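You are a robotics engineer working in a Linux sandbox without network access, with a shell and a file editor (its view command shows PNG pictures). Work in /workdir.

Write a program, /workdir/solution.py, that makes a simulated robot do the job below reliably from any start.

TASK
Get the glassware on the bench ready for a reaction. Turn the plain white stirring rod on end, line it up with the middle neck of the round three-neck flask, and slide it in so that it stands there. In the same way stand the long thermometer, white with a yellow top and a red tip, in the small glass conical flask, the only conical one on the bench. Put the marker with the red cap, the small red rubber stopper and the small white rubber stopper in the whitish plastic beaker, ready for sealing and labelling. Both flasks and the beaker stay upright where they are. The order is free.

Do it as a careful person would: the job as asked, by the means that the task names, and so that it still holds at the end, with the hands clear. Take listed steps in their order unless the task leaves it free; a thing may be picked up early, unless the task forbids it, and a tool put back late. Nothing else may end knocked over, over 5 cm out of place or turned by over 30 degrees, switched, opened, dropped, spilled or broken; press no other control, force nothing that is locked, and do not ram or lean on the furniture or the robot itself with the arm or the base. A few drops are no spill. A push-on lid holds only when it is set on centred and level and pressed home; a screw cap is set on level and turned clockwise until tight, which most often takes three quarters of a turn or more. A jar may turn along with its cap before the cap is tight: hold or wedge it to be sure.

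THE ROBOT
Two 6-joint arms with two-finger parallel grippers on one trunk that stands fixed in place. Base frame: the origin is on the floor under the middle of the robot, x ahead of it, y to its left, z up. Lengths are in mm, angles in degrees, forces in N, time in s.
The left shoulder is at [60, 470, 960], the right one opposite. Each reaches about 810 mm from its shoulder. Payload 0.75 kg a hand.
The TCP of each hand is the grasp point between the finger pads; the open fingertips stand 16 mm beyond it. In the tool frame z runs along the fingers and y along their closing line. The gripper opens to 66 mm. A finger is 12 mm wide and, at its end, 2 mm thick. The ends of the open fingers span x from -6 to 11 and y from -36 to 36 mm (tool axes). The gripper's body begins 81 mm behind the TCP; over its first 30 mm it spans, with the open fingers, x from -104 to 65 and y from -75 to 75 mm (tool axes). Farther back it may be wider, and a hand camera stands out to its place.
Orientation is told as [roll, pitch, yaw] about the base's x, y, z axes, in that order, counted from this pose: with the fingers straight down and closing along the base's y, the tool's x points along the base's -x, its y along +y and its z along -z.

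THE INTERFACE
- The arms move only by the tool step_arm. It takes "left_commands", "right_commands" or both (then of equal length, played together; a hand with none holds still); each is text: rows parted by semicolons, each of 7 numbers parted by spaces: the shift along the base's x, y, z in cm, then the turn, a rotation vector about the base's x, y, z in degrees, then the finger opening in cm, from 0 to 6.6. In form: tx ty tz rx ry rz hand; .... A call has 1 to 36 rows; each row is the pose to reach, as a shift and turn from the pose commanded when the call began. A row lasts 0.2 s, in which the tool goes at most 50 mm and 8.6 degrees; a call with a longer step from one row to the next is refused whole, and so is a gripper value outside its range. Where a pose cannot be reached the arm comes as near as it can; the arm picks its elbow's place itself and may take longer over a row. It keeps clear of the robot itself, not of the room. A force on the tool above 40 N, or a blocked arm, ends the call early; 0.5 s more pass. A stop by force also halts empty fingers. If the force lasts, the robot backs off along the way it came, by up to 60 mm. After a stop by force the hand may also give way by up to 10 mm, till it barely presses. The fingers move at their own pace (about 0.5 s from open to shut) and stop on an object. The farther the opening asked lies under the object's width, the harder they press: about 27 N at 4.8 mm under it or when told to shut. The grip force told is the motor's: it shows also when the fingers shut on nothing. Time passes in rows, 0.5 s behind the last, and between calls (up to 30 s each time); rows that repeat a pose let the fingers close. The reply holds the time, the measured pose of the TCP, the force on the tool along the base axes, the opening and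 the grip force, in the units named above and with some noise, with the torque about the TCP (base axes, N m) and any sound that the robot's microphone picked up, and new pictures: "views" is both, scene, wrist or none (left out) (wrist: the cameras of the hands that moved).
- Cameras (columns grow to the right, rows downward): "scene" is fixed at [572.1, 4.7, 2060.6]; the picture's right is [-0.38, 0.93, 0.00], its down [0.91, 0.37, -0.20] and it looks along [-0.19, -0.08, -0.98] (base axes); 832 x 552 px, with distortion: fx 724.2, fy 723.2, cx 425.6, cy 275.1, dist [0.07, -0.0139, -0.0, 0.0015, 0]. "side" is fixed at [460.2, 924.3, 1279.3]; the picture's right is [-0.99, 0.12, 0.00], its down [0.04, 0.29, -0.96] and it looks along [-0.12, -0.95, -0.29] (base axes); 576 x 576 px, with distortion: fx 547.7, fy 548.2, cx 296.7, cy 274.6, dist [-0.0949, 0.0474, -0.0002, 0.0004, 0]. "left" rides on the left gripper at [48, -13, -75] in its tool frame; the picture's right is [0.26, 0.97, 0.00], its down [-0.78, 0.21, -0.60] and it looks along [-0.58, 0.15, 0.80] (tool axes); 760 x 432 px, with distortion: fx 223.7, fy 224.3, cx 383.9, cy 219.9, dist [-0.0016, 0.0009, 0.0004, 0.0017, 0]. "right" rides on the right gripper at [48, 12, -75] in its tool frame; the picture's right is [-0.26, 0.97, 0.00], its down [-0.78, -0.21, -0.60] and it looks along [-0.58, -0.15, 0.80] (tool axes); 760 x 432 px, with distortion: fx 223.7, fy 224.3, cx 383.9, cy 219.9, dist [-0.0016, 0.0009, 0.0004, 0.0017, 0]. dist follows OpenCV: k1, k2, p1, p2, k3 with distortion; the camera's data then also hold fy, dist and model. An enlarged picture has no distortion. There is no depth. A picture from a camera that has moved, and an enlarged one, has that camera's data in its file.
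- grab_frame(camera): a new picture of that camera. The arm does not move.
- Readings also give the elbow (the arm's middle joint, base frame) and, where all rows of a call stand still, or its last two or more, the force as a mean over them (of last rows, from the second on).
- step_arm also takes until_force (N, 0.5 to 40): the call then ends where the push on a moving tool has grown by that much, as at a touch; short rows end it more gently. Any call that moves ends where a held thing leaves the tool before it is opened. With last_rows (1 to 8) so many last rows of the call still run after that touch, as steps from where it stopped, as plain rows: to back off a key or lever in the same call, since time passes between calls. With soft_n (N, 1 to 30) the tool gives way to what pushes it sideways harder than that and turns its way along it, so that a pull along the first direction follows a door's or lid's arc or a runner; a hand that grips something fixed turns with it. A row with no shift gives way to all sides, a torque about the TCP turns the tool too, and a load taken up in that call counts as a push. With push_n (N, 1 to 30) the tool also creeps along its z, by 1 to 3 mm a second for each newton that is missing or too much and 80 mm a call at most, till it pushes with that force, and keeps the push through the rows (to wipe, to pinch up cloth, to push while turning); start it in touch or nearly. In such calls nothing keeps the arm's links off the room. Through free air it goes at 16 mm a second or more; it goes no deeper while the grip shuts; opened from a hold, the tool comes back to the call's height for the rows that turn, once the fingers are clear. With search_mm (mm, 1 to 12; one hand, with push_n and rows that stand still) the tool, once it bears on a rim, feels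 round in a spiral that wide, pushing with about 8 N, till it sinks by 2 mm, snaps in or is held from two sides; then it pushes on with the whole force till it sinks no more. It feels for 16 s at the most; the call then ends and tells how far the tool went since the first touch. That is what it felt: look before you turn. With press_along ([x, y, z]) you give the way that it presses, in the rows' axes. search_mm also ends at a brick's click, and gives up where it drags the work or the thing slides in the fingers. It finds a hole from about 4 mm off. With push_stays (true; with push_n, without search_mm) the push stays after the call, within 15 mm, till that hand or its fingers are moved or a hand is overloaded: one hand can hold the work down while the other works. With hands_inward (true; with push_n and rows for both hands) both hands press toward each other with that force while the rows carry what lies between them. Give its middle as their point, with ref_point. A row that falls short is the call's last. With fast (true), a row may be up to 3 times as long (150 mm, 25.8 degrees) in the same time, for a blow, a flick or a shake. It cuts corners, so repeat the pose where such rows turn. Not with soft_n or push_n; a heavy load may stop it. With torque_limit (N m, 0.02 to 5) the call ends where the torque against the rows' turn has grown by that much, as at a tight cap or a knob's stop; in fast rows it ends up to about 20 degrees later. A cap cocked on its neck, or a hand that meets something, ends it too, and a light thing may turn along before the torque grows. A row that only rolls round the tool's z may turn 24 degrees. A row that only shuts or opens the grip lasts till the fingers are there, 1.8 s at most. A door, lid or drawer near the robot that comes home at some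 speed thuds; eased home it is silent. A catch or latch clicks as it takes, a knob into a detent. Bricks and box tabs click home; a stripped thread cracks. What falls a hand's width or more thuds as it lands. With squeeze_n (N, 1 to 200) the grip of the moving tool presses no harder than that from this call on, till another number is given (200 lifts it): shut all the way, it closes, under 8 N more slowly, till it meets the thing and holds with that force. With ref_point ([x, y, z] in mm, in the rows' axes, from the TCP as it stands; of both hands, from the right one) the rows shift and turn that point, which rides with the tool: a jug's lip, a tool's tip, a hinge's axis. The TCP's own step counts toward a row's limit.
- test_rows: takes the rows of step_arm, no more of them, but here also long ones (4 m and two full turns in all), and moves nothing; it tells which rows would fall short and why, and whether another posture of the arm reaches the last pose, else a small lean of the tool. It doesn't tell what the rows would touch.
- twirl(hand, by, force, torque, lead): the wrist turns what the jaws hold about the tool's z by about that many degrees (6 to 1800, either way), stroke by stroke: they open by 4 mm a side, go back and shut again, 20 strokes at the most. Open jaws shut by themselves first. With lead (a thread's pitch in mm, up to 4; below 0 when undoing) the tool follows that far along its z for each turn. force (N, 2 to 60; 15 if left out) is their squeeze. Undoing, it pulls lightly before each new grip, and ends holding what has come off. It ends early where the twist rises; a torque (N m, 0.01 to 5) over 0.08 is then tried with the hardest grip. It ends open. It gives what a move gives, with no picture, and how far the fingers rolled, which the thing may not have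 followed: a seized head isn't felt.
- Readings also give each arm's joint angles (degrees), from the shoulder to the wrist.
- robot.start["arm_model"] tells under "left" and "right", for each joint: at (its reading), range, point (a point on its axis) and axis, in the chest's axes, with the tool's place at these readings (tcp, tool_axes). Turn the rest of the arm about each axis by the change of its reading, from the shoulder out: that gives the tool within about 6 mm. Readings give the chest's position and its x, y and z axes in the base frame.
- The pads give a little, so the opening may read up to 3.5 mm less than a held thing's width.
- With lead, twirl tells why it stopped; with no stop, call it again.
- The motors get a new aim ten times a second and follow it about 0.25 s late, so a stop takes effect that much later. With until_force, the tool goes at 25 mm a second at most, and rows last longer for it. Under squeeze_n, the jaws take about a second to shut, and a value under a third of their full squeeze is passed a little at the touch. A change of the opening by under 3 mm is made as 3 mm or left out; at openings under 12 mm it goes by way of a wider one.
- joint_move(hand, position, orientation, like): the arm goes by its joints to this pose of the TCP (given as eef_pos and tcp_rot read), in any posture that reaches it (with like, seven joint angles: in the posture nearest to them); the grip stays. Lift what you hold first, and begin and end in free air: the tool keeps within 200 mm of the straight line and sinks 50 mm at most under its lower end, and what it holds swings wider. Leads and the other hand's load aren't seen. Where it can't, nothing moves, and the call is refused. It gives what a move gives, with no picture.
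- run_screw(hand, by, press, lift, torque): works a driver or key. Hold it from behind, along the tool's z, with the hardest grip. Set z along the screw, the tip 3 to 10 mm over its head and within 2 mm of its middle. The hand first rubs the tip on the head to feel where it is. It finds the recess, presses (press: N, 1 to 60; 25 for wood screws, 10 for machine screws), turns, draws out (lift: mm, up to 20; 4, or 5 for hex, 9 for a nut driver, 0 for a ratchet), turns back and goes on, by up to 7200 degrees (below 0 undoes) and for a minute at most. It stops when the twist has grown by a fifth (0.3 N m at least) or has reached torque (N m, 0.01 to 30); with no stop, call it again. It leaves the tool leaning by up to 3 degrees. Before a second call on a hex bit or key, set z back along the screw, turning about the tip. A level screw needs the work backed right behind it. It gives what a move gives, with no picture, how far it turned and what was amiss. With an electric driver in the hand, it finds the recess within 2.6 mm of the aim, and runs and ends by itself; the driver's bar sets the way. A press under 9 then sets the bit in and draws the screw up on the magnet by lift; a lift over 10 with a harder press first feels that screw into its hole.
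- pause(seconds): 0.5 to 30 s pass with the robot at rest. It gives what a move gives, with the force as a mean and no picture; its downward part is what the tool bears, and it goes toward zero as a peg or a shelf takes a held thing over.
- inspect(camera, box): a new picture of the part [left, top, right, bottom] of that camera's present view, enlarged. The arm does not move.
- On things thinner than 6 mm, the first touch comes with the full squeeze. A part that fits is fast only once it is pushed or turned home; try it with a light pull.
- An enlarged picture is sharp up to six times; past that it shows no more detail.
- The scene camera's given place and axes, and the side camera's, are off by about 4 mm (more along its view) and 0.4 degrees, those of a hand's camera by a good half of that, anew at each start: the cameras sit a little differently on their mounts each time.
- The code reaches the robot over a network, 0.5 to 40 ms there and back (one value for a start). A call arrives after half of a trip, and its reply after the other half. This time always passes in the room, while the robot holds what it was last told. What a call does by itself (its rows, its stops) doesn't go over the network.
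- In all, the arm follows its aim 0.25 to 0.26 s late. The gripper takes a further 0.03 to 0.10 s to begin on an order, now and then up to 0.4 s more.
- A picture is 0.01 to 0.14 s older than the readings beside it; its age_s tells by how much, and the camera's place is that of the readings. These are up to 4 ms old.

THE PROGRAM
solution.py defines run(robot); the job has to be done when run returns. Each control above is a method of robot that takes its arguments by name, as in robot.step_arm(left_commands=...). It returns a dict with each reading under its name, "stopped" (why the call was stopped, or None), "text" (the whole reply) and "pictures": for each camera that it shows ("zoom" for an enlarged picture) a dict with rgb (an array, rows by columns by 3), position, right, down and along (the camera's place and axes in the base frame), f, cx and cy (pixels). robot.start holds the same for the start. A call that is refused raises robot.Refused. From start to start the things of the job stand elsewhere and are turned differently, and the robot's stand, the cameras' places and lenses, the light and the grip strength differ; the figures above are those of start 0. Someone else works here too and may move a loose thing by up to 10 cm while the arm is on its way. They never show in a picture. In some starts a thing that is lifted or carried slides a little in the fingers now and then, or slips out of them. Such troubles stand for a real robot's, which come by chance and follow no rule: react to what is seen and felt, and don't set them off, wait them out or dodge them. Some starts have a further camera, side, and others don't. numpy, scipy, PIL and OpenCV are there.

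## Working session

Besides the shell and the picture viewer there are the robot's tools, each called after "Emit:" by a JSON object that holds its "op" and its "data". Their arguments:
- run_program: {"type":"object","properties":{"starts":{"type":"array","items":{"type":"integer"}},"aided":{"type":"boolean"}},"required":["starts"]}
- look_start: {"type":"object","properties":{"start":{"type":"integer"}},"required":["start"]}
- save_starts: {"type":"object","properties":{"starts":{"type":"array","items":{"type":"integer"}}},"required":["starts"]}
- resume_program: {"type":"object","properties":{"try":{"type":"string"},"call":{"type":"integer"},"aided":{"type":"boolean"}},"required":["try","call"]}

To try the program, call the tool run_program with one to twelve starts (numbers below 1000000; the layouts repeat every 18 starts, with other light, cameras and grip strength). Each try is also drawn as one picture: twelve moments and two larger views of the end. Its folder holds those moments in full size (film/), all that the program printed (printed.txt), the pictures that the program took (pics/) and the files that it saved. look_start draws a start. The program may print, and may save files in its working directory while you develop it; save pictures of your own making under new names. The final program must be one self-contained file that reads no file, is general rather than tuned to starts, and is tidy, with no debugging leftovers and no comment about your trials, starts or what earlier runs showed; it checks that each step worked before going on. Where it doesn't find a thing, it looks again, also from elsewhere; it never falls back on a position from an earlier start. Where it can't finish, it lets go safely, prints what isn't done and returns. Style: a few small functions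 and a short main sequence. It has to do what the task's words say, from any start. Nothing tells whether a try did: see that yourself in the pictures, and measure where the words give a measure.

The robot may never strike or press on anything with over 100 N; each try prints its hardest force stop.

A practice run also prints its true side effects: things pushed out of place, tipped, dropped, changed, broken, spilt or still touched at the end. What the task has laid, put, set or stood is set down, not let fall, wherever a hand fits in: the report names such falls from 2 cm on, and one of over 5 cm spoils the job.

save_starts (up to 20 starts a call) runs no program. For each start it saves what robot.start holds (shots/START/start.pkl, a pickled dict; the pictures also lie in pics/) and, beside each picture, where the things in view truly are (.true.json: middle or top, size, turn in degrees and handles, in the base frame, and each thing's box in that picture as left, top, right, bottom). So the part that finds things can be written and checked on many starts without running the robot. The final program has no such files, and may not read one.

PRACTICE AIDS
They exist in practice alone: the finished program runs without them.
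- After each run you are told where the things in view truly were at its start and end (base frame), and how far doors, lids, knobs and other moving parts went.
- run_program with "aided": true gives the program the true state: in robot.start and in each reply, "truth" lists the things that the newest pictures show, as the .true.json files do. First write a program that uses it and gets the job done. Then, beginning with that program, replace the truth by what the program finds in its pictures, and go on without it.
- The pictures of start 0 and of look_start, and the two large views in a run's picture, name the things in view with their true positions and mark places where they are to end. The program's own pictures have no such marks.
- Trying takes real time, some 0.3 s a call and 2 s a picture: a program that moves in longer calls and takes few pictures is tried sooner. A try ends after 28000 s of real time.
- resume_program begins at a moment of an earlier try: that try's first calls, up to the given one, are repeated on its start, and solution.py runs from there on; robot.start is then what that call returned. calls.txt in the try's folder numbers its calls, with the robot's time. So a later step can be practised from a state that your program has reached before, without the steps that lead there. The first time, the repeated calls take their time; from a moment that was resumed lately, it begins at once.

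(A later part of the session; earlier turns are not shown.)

View /workdir/v/sc0.png

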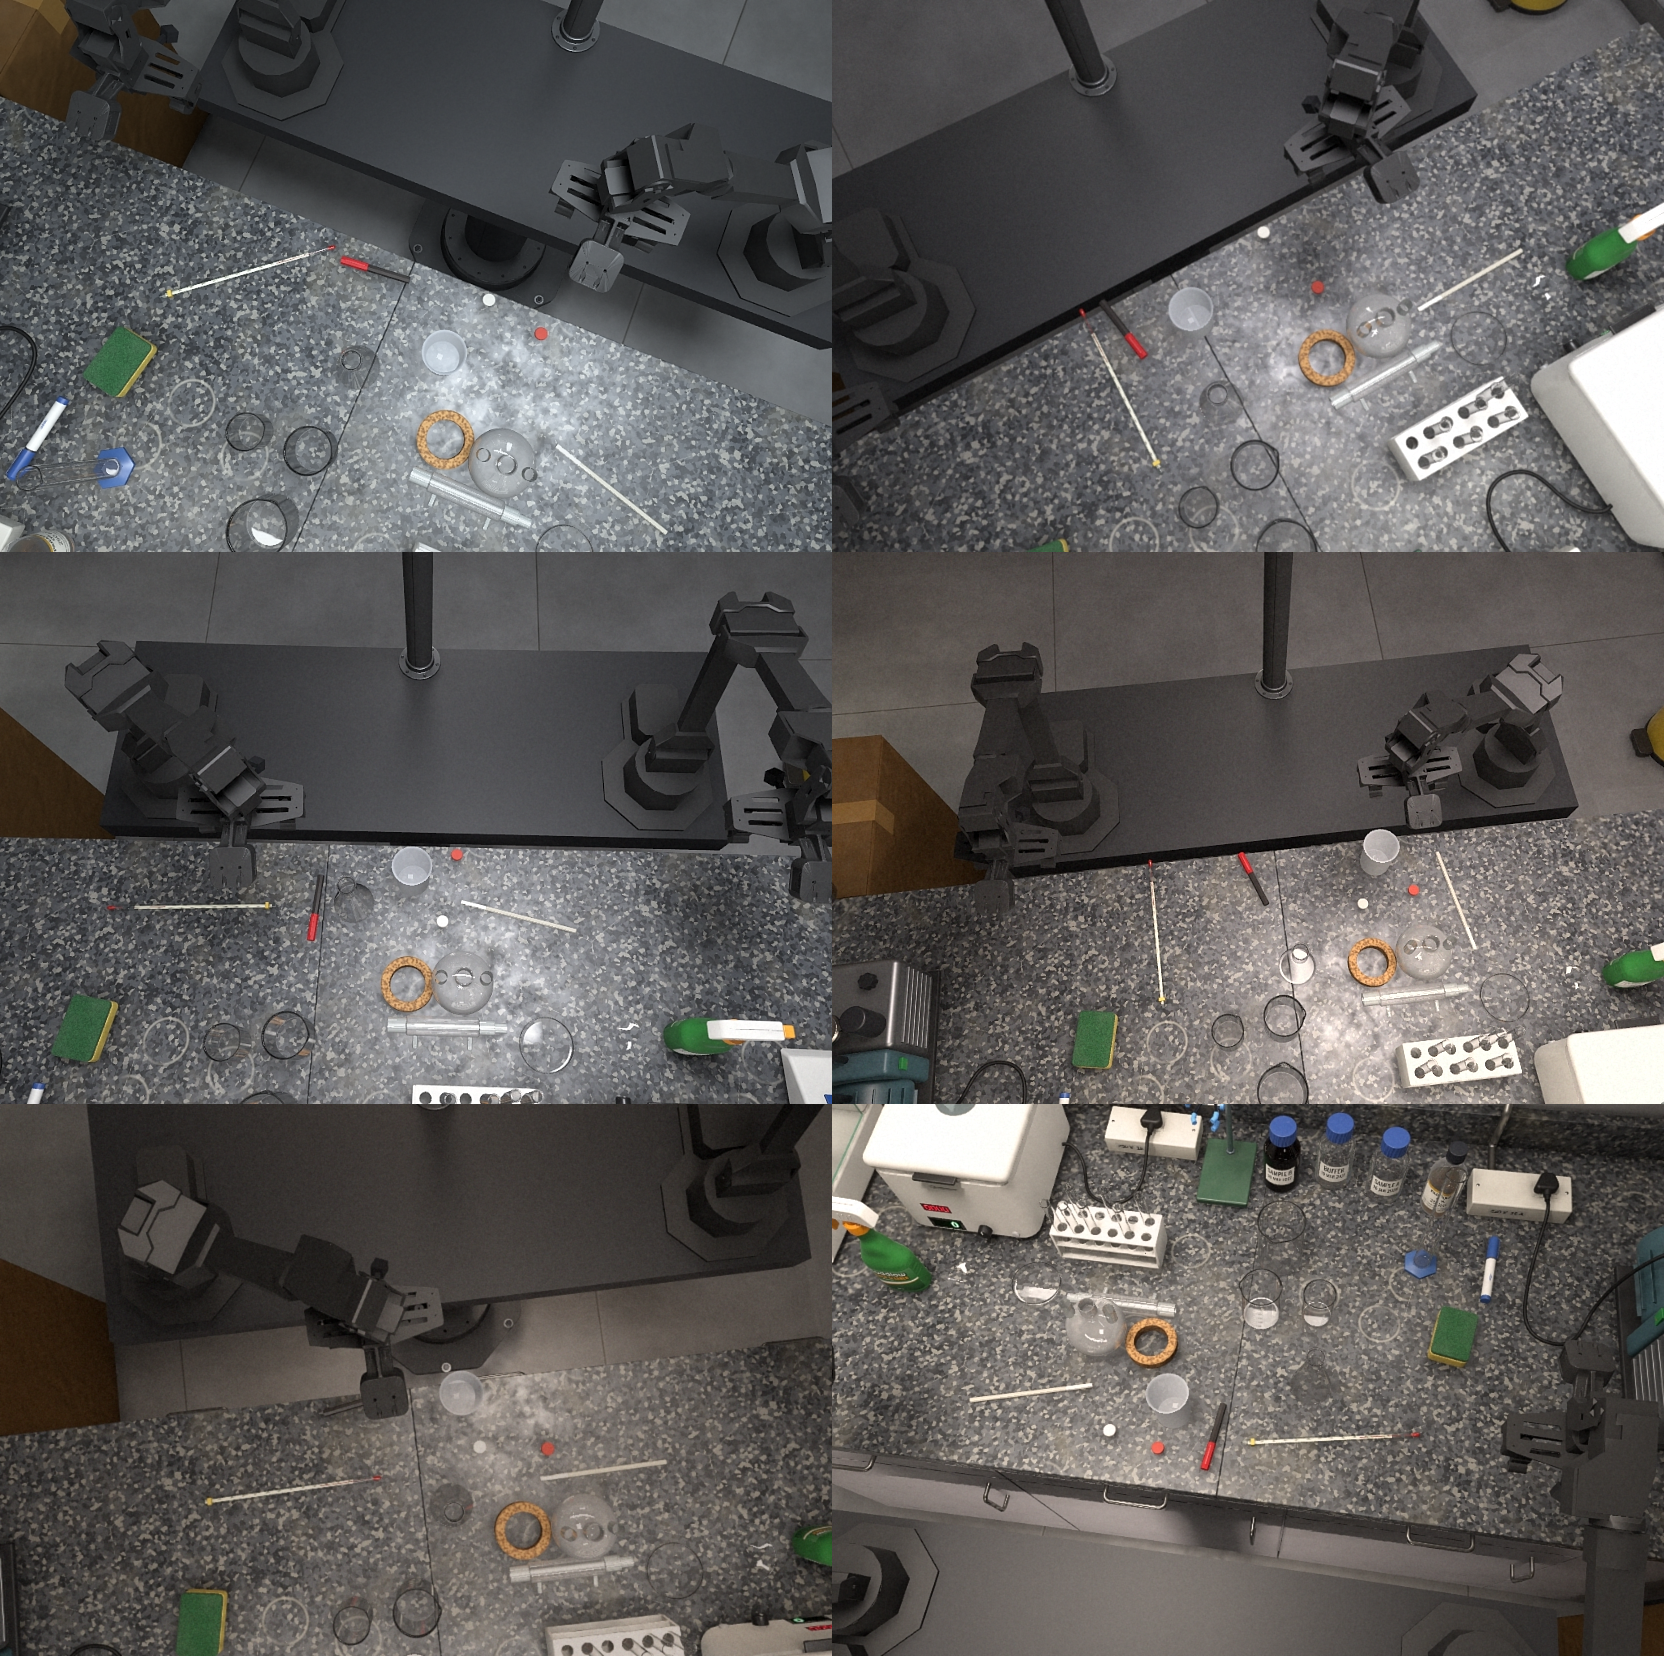

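View /workdir/v/sc1.png

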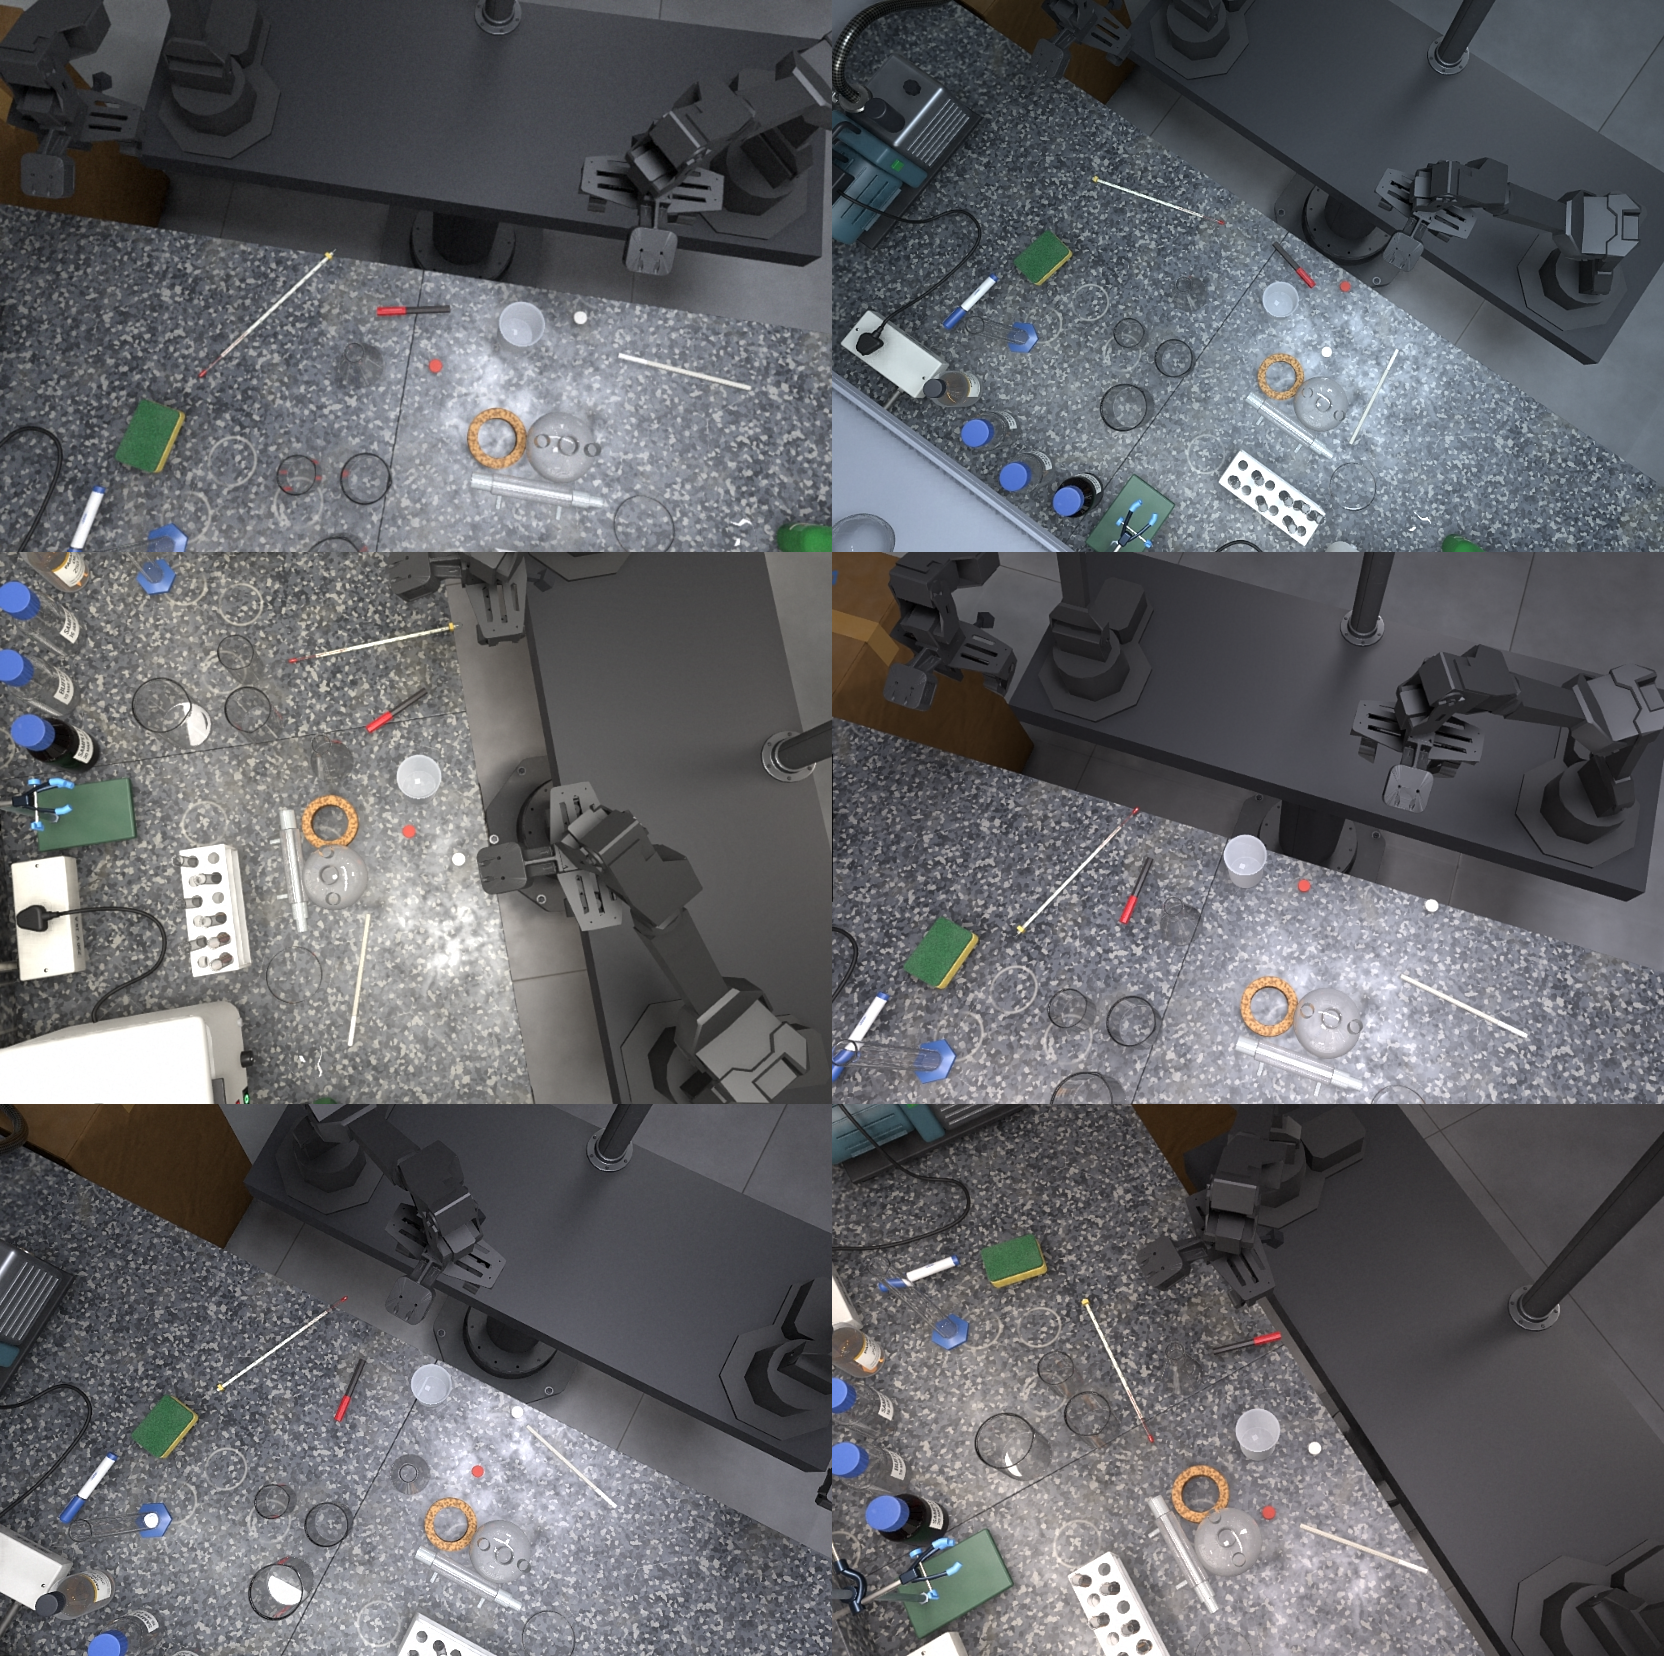

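View /workdir/v/sc2.png

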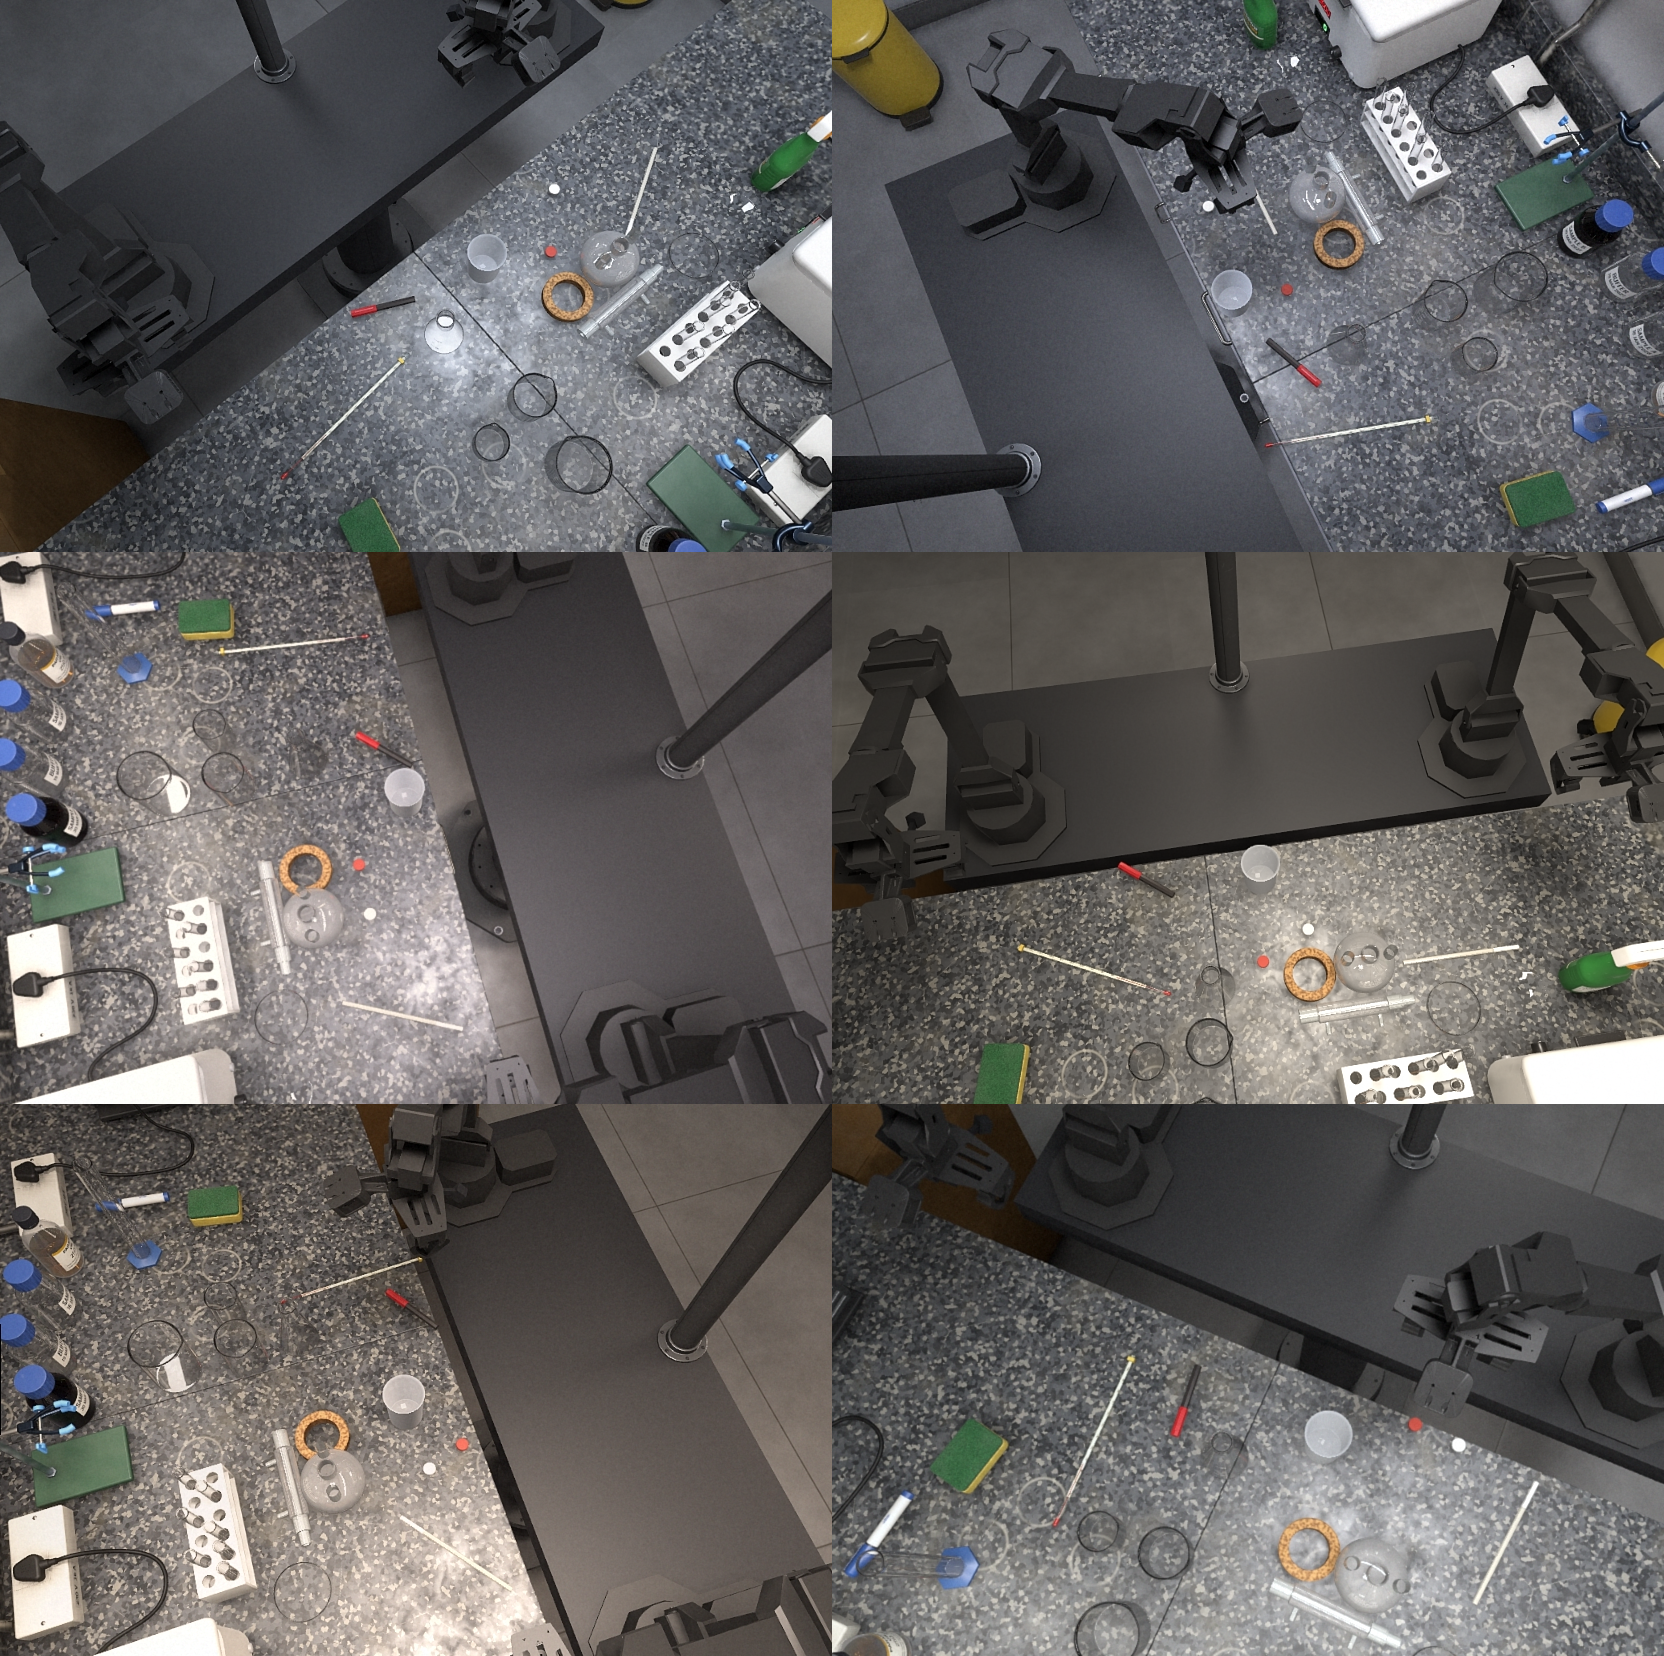

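```bash
cd /workdir; cat > solution.py <<'E'
import numpy as np, pickle, os, cv2, time
def proj(p,P):
    R=np.array([p['right'],p['down'],p['along']]); q=R@(np.array(P,float)-p['position'])
    return p['cx']+p['f']*q[0]/q[2], p['cy']+p['f']*q[1]/q[2]
def run(robot):
    print(os.getcwd(), [k for k in dir(robot) if not k.startswith('_')])
    s=robot.start
    T={t['name']:t for t in s['truth']}
    print(list(T))
    sc=s['pictures']['scene']
    for n,w in (('conical flask',70),('clean three-neck flask',70),('conical flask',140)):
        u,v=proj(sc,T[n]['centre'])
        t=time.time()
        r=robot.inspect(camera='scene',box=[int(u-w),int(v-w*2/3),int(u+w),int(v+w*2/3)])
        z=r['pictures']['zoom']
        print(time.time()-t,[int(u-w),int(v-w*2/3),int(u+w),int(v+w*2/3)],{k:(v.shape if k=='rgb' else v) for k,v in z.items()}, list(r), r['text'])
    r=robot.inspect(camera='scene',box=[0,0,832,552]); print({k:(v.shape if k=='rgb' else v) for k,v in r['pictures']['zoom'].items()})
    r=robot.inspect(camera='scene',box=[300,300,400,400]); print({k:(v.shape if k=='rgb' else v) for k,v in r['pictures']['zoom'].items()})
    r=robot.inspect(camera='right',box=[0,0,760,432]); print({k:(v.shape if k=='rgb' else v) for k,v in r['pictures']['zoom'].items()})
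    r=robot.step_arm(left_commands='0 0 0 0 0 0 0.8;0 0 0 0 0 0 0.8;0 0 0 0 0 0 0.8',views='wrist'); print(r['text'])
    r=robot.inspect(camera='left',box=[260,100,520,260]); print({k:(v.shape if k=='rgb' else v) for k,v in r['pictures']['zoom'].items()})
    print(r.get('truth'))
E
```

```text
(no output)
```

Emit:
{"op": "run_program", "data": {"starts": [5,14], "aided": true}}

```text
start 5: the program ran to its end; ended at 2 s after 8 calls; force stops 0; side effects: none; picture: runs/002_start5/film.png
truly, at the start (base frame, mm): red septum middle [333.0, 53.0, 887.0], turned 61.0 degrees; plastic beaker middle [401.0, 40.0, 927.0], turned -178.0 degrees; white septum middle [352.0, 138.0, 887.0], turned 98.0 degrees; red marker middle [367.0, -35.0, 887.0], turned 83.0 degrees; white stirring rod middle [404.0, 286.0, 884.0], turned -165.0 degrees; clean three-neck flask middle [520.0, 190.0, 943.0], turned -90.0 degrees; lab thermometer middle [389.0, -228.0, 885.0], turned 101.0 degrees; conical flask middle [481.0, -185.0, 942.0], turned 156.0 degrees; bench cleaner bottle trigger middle [590.0, 601.0, 1060.0], turned to -0.0 degrees (shut 0.0, open 20.0); gas ballast knob middle [485.0, -750.0, 1054.0], turned to 0.0 degrees (shut 0.0, open 180.0); bench cleaner bottle middle [590.0, 570.0, 992.0], turned -90.0 degrees; sponge middle [600.0, -420.0, 896.0]; watch glass middle [600.0, 450.0, 885.0], turned -90.0 degrees; vacuum pump switch middle [615.0, -704.0, 1010.0], turned to 8.0 degrees (shut -8.0, open 8.0); petri dish middle [610.0, 330.0, 887.0], turned -90.0 degrees
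truly, at the end (base frame, mm): red septum middle [333.0, 53.0, 887.0], turned 61.0 degrees; plastic beaker middle [401.0, 40.0, 927.0], turned -178.0 degrees; white septum middle [352.0, 138.0, 887.0], turned 98.0 degrees; red marker middle [367.0, -35.0, 887.0], turned 83.0 degrees; white stirring rod middle [404.0, 286.0, 884.0], turned -165.0 degrees; clean three-neck flask middle [520.0, 190.0, 943.0], turned -90.0 degrees; lab thermometer middle [389.0, -228.0, 885.0], turned 101.0 degrees; conical flask middle [481.0, -185.0, 942.0], turned 156.0 degrees; bench cleaner bottle trigger middle [590.0, 601.0, 1060.0], turned to -0.0 degrees (shut 0.0, open 20.0); gas ballast knob middle [485.0, -750.0, 1054.0], turned to 0.0 degrees (shut 0.0, open 180.0); bench cleaner bottle middle [590.0, 570.0, 992.0], turned -90.0 degrees; sponge middle [600.0, -420.0, 896.0]; watch glass middle [600.0, 450.0, 885.0], turned -90.0 degrees; vacuum pump switch middle [615.0, -704.0, 1010.0], turned to 8.0 degrees (shut -8.0, open 8.0); petri dish middle [610.0, 330.0, 887.0], turned -90.0 degrees
truly, parts that move: bench cleaner bottle trigger turns from 0 (shut) to 20 (open) degrees: -0 at the start, -0 to -0 on the way, -0 at the end; gas ballast knob turns from 0 (shut) to 180 (open) degrees: 0 at the start, 0 to 0 on the way, 0 at the end; vacuum pump switch turns from -8 (shut) to 8 (open) degrees: 8 at the start, 8 to 8 on the way, 8 at the end
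364.7, 'cy': 325.5, 'age_s': 0.053, 'rgb': (434, 760, 3)}
[{'name': 'red septum', 'centre': [333.0, 53.0, 887.0], 'size': [21.0, 21.0, 15.0], 'yaw': 61.0, 'tilt': 0, 'foot_top_z': [880.0, 895.0]}, {'name': 'plastic beaker', 'centre': [401.0, 40.0, 927.0], 'size': [68.0, 65.0, 94.0], 'yaw': -178.0, 'tilt': 0, 'foot_top_z': [880.0, 974.0]}, {'name': 'white septum', 'centre': [352.0, 138.0, 887.0], 'size': [21.0, 21.0, 15.0], 'yaw': 98.0, 'tilt': 0, 'foot_top_z': [880.0, 895.0]}, {'name': 'red marker', 'centre': [367.0, -35.0, 887.0], 'size': [14.0, 118.0, 14.0], 'yaw': 83.0, 'tilt': 1, 'foot_top_z': [879.0, 894.0]}, {'name': 'white stirring rod', 'centre': [404.0, 286.0, 884.0], 'size': [8.0, 205.0, 8.0], 'yaw': -165.0, 'tilt': 0, 'foot_top_z': [880.0, 888.0]}, {'name': 'clean three-neck flask', 'centre': [520.0, 190.0, 943.0], 'size': [102.0, 102.0, 127.0], 'yaw': -90.0, 'tilt': 0, 'foot_top_z': [880.0, 1007.0]}, {'name': 'lab thermometer', 'centre': [389.0, -228.0, 885.0], 'size': [300.0, 11.0, 11.0], 'yaw': 101.0, 'tilt': 0, 'foot_top_z': [880.0, 891.0]}, {'name': 'conical flask', 'centre': [481.0, -185.0, 942.0], 'size': [71.0, 71.0, 123.0], 'yaw': 156.0, 'tilt': 0, 'foot_top_z': [880.0, 1003.0]}, {'name': 'bench cleaner bottle trigger', 'centre': [590.0, 601.0, 1060.0], 'handles': [[590.0, 607.0, 1055.0]], 'moves': 'turns', 'axis': [-1.0, 0.0, 0.0], 'pivot': [590.0, 596.0, 1083.0], 'now': -0.0, 'shut_open': [0.0, 20.0]}, {'name': 'gas ballast knob', 'centre': [485.0, -750.0, 1054.0], 'handles': [[485.0, -750.0, 1055.0]], 'moves': 'turns', 'axis': [0.0, 0.0, 1.0], 'pivot': [485.0, -750.0, 1045.0], 'now': 0.0, 'shut_open': [0.0, 180.0]}, {'name': 'bench cleaner bottle', 'centre': [590.0, 570.0, 992.0], 'size': [99.0, 52.0, 225.0], 'yaw': -90.0, 'tilt': 0, 'foot_top_z':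 [880.0, 1105.0]}, {'name': 'sponge', 'centre': [600.0, -420.0, 896.0], 'corners': [[649.0, -398.0, 883.0], [561.0, -383.0, 883.0], [551.0, -442.0, 897.0], [639.0, -457.0, 909.0]], 'top_z': 912.0}, {'name': 'watch glass', 'centre': [600.0, 450.0, 885.0], 'size': [80.0, 80.0, 11.0], 'yaw': -90.0, 'tilt': 0, 'foot_top_z': [880.0, 891.0]}, {'name': 'vacuum pump switch', 'centre': [615.0, -704.0, 1010.0], 'handles': [[615.0, -701.0, 1009.0]], 'moves': 'turns', 'axis': [-1.0, 0.0, 0.0], 'pivot': [615.0, -704.0, 1010.0], 'now': 8.0, 'shut_open': [-8.0, 8.0]}, {'name': 'petri dish', 'centre': [610.0, 330.0, 887.0], 'size': [88.0, 88.0, 14.0], 'yaw': -90.0, 'tilt': 0, 'foot_top_z': [880.0, 894.0]}]

start 14: the program ran to its end; ended at 2 s after 8 calls; force stops 0; side effects: none; picture: runs/002_start14/film.png
truly, at the start (base frame, mm): red septum middle [428.0, 63.0, 887.0], turned 177.0 degrees; plastic beaker middle [320.0, -31.0, 927.0], turned 180.0 degrees; white septum middle [429.0, 152.0, 887.0], turned -31.0 degrees; red marker middle [334.0, -136.0, 887.0], turned -135.0 degrees; white stirring rod middle [416.0, 329.0, 884.0], turned 64.0 degrees; clean three-neck flask middle [520.0, 140.0, 943.0], turned -90.0 degrees; lab thermometer middle [456.0, -388.0, 885.0], turned -7.0 degrees; conical flask middle [476.0, -153.0, 942.0], turned 21.0 degrees; bench cleaner bottle trigger middle [590.0, 551.0, 1060.0], turned to -0.0 degrees (shut 0.0, open 20.0); bench cleaner bottle middle [590.0, 520.0, 992.0], turned -90.0 degrees; gas ballast knob middle [485.0, -800.0, 1054.0], turned to 0.0 degrees (shut 0.0, open 180.0); sponge middle [600.0, -470.0, 896.0]; watch glass middle [600.0, 400.0, 885.0], turned -90.0 degrees; vacuum pump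 switch middle [615.0, -754.0, 1010.0], turned to 8.0 degrees (shut -8.0, open 8.0)
truly, at the end (base frame, mm): red septum middle [428.0, 63.0, 887.0], turned 177.0 degrees; plastic beaker middle [320.0, -31.0, 927.0], turned 180.0 degrees; white septum middle [429.0, 152.0, 887.0], turned -31.0 degrees; red marker middle [334.0, -136.0, 887.0], turned -135.0 degrees; white stirring rod middle [416.0, 329.0, 884.0], turned 64.0 degrees; clean three-neck flask middle [520.0, 140.0, 943.0], turned -90.0 degrees; lab thermometer middle [456.0, -388.0, 885.0], turned -7.0 degrees; conical flask middle [476.0, -153.0, 942.0], turned 21.0 degrees; bench cleaner bottle trigger middle [590.0, 551.0, 1060.0], turned to -0.0 degrees (shut 0.0, open 20.0); bench cleaner bottle middle [590.0, 520.0, 992.0], turned -90.0 degrees; gas ballast knob middle [485.0, -800.0, 1054.0], turned to 0.0 degrees (shut 0.0, open 180.0); sponge middle [600.0, -470.0, 896.0]; watch glass middle [600.0, 400.0, 885.0], turned -90.0 degrees; vacuum pump switch middle [615.0, -754.0, 1010.0], turned to 8.0 degrees (shut -8.0, open 8.0)
truly, parts that move: bench cleaner bottle trigger turns from 0 (shut) to 20 (open) degrees: -0 at the start, -0 to -0 on the way, -0 at the end; gas ballast knob turns from 0 (shut) to 180 (open) degrees: 0 at the start, 0 to 0 on the way, 0 at the end; vacuum pump switch turns from -8 (shut) to 8 (open) degrees: 8 at the start, 8 to 8 on the way, 8 at the end
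579e-01,  9.661e-01, -3.000e-04]), 'down': array([0.7773, 0.2076, 0.5939]), 'along': array([ 0.5739,  0.153 , -0.8045]), 'f': 607.1, 'cx': 364.7, 'cy': 325.5, 'age_s': 0.132, 'rgb': (434, 760, 3)}
[{'name': 'red septum', 'centre': [428.0, 63.0, 887.0], 'size': [21.0, 21.0, 15.0], 'yaw': 177.0, 'tilt': 0, 'foot_top_z': [880.0, 895.0]}, {'name': 'plastic beaker', 'centre': [320.0, -31.0, 927.0], 'size': [68.0, 65.0, 94.0], 'yaw': 180.0, 'tilt': 0, 'foot_top_z': [880.0, 974.0]}, {'name': 'white septum', 'centre': [429.0, 152.0, 887.0], 'size': [21.0, 21.0, 15.0], 'yaw': -31.0, 'tilt': 0, 'foot_top_z': [880.0, 895.0]}, {'name': 'red marker', 'centre': [334.0, -136.0, 887.0], 'size': [14.0, 118.0, 14.0], 'yaw': -135.0, 'tilt': 1, 'foot_top_z': [879.0, 894.0]}, {'name': 'white stirring rod', 'centre': [416.0, 329.0, 884.0], 'size': [8.0, 205.0, 8.0], 'yaw': 64.0, 'tilt': 0, 'foot_top_z': [880.0, 888.0]}, {'name': 'clean three-neck flask', 'centre': [520.0, 140.0, 943.0], 'size': [102.0, 102.0, 127.0], 'yaw': -90.0, 'tilt': 0, 'foot_top_z': [880.0, 1007.0]}, {'name': 'lab thermometer', 'centre': [456.0, -388.0, 885.0], 'size': [300.0, 11.0, 11.0], 'yaw': -7.0, 'tilt': 0, 'foot_top_z': [880.0, 891.0]}, {'name': 'conical flask', 'centre': [476.0, -153.0, 942.0], 'size': [71.0, 71.0, 123.0], 'yaw': 21.0, 'tilt': 0, 'foot_top_z': [880.0, 1003.0]}, {'name': 'bench cleaner bottle trigger', 'centre': [590.0, 551.0, 1060.0], 'handles': [[590.0, 557.0, 1055.0]], 'moves': 'turns', 'axis': [-1.0, 0.0, 0.0], 'pivot': [590.0, 546.0, 1083.0], 'now': -0.0, 'shut_open': [0.0, 20.0]}, {'name': 'bench cleaner bottle', 'centre': [590.0, 520.0, 992.0], 'size': [99.0, 52.0, 225.0], 'yaw': -90.0, 'tilt': 0, 'foot_top_z': [880.0, 1105.0]}, {'name': 'gas ballast knob', 'centre': [485.0, -800.0, 1054.0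], 'handles': [[485.0, -800.0, 1055.0]], 'moves': 'turns', 'axis': [0.0, 0.0, 1.0], 'pivot': [485.0, -800.0, 1045.0], 'now': 0.0, 'shut_open': [0.0, 180.0]}, {'name': 'sponge', 'centre': [600.0, -470.0, 896.0], 'corners': [[649.0, -448.0, 883.0], [561.0, -433.0, 883.0], [551.0, -492.0, 897.0], [639.0, -507.0, 909.0]], 'top_z': 912.0}, {'name': 'watch glass', 'centre': [600.0, 400.0, 885.0], 'size': [80.0, 80.0, 11.0], 'yaw': -90.0, 'tilt': 0, 'foot_top_z': [880.0, 891.0]}, {'name': 'vacuum pump switch', 'centre': [615.0, -754.0, 1010.0], 'handles': [[615.0, -751.0, 1009.0]], 'moves': 'turns', 'axis': [-1.0, 0.0, 0.0], 'pivot': [615.0, -754.0, 1010.0], 'now': 8.0, 'shut_open': [-8.0, 8.0]}]
```

```bash
cd /workdir; ls -R runs/002_start5; cut -c1-420 runs/002_start5/printed.txt | grep -v '^left_\|^right_\|^chest' | head -30; cat runs/002_start5/calls.txt | cut -c1-200
```

```text
runs/002_start5:
calls.txt
film
film.png
pics
printed.txt
solution.py

runs/002_start5/film:
00_0s.png
01_0s.png
02_0s.png
03_0s.png
04_0s.png
05_0s.png
06_2s.png
07_2s.png
08_2s.png
09_2s.png
10_2s.png
11_2s.png

runs/002_start5/pics:
000_left.json
000_left.png
000_right.json
000_right.png
000_scene.json
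000_scene.png
000_side.json
000_side.png
001_zoom.json
001_zoom.png
002_zoom.json
002_zoom.png
003_zoom.json
003_zoom.png
004_zoom.json
004_zoom.png
005_zoom.json
005_zoom.png
006_zoom.json
006_zoom.png
007_left.json
007_left.png
008_zoom.json
008_zoom.png
/workdir/runs/002_start5 ['Refused', 'start']
['red septum', 'plastic beaker', 'white septum', 'red marker', 'white stirring rod', 'clean three-neck flask', 'lab thermometer', 'conical flask', 'bench cleaner bottle trigger', 'gas ballast knob', 'bench cleaner bottle', 'sponge', 'watch glass', 'vacuum pump switch', 'petri dish']
1.5496292114257812 [411, 220, 551, 314] {'position': array([  32.2, -153.8, 1970.8]), 'right': array([ 0.137 , -0.9906,  0.    ]), 'down': array([-0.9149, -0.1266, -0.3833]), 'along': array([ 0.3797,  0.0525, -0.9236]), 'f': 3959.0, 'cx': 92.9, 'cy': 322.5, 'age_s': 0.055, 'rgb': (550, 832, 3)} ['stopped', 'text', '5.85 times; it has an f, cx and cy of its own', 'truth', 'pictures'] 5.85 times; it has an f, cx and cy
0.9674127101898193 [194, 172, 334, 265] {'position': array([  32.2, -153.8, 1970.8]), 'right': array([ 0.137 , -0.9906,  0.    ]), 'down': array([-0.9149, -0.1266, -0.3833]), 'along': array([ 0.3797,  0.0525, -0.9236]), 'f': 4006.8, 'cx': 1368.0, 'cy': 609.6, 'age_s': 0.028, 'rgb': (550, 832, 3)} ['stopped', 'text', '5.92 times; it has an f, cx and cy of its own', 'truth', 'pictures'] 5.92 times; it has an f, cx and 
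0.9414224624633789 [341, 174, 621, 360] {'position': array([  32.2, -153.8, 1970.8]), 'right': array([ 0.137 , -0.9906,  0.    ]), 'down': array([-0.9149, -0.1266, -0.3833]), 'along': array([ 0.3797,  0.0525, -0.9236]), 'f': 2003.4, 'cx': 253.7, 'cy': 299.1, 'age_s': 0.048, 'rgb': (550, 832, 3)} ['stopped', 'text', '2.96 times; it has an f, cx and cy of its own', 'truth', 'pictures'] 2.96 times; it has an f, cx and c
{'position': array([  32.2, -153.8, 1970.8]), 'right': array([ 0.137 , -0.9906,  0.    ]), 'down': array([-0.9149, -0.1266, -0.3833]), 'along': array([ 0.3797,  0.0525, -0.9236]), 'f': 681.1, 'cx': 419.3, 'cy': 274.2, 'age_s': 0.045, 'rgb': (550, 832, 3)}
{'position': array([  32.2, -153.8, 1970.8]), 'right': array([ 0.137 , -0.9906,  0.    ]), 'down': array([-0.9149, -0.1266, -0.3833]), 'along': array([ 0.3797,  0.0525, -0.9236]), 'f': 3730.2, 'cx': 832.0, 'cy': -137.5, 'age_s': 0.042, 'rgb': (550, 832, 3)}
{'position': array([ 253.7, -457.3, 1233.5]), 'right': array([ 2.542e-01,  9.671e-01, -2.000e-04]), 'down': array([ 0.7804, -0.205 ,  0.5907]), 'along': array([ 0.5712, -0.1503, -0.8069]), 'f': 224.2, 'cx': 386.9, 'cy': 221.2, 'age_s': 0.02, 'rgb': (434, 760, 3)}
time: 1.6
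left joints allow a turn about the tool's z of: [170.0, -170.0]
{'position': array([ 253.5,  458.1, 1233.2]), 'right': array([-2.551e-01,  9.669e-01,  5.000e-04]), 'down': array([0.7804, 0.2056, 0.5905]), 'along': array([ 0.5709,  0.1511, -0.807 ]), 'f': 607.1, 'cx': 364.7, 'cy': 325.5, 'age_s': 0.053, 'rgb': (434, 760, 3)}
[{'name': 'red septum', 'centre': [333.0, 53.0, 887.0], 'size': [21.0, 21.0, 15.0], 'yaw': 61.0, 'tilt': 0, 'foot_top_z': [880.0, 895.0]}, {'name': 'plastic beaker', 'centre': [401.0, 40.0, 927.0], 'size': [68.0, 65.0, 94.0], 'yaw': -178.0, 'tilt': 0, 'foot_top_z': [880.0, 974.0]}, {'name': 'white septum', 'centre': [352.0, 138.0, 887.0], 'size': [21.0, 21.0, 15.0], 'yaw': 98.0, 'tilt': 0, 'foot_top_z': [880.0, 895.0
1 0.1 s inspect
2 0.1 s inspect
3 0.1 s inspect
4 0.2 s inspect
5 0.2 s inspect
6 0.2 s inspect
7 1.6 s step_arm
8 1.6 s inspect
```

```bash
cd /workdir; cat > mont.py <<'E'
import sys
from PIL import Image
def mont(files,out,cols=2,scale=1.0):
    ims=[Image.open(f).convert('RGB') if isinstance(f,str) else Image.fromarray(f) for f in files]
    ims=[i.resize((int(i.width*scale),int(i.height*scale)),Image.LANCZOS) if scale!=1 else i for i in ims]
    w=max(i.width for i in ims);h=max(i.height for i in ims)
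    W=Image.new('RGB',(w*cols,h*((len(ims)+cols-1)//cols)))
    for k,i in enumerate(ims): W.paste(i,((k%cols)*w,(k//cols)*h))
    W.save(out)
if __name__=='__main__':
    mont(sys.argv[4:],sys.argv[1],int(sys.argv[2]),float(sys.argv[3]))
E
python3 mont.py v/a.png 2 0.9 runs/002_start5/pics/00{1,2}_zoom.png runs/002_start14/pics/00{1,2}_zoom.png runs/002_start5/pics/007_left.png runs/002_start5/pics/008_zoom.png
```

```text
(no output)
```

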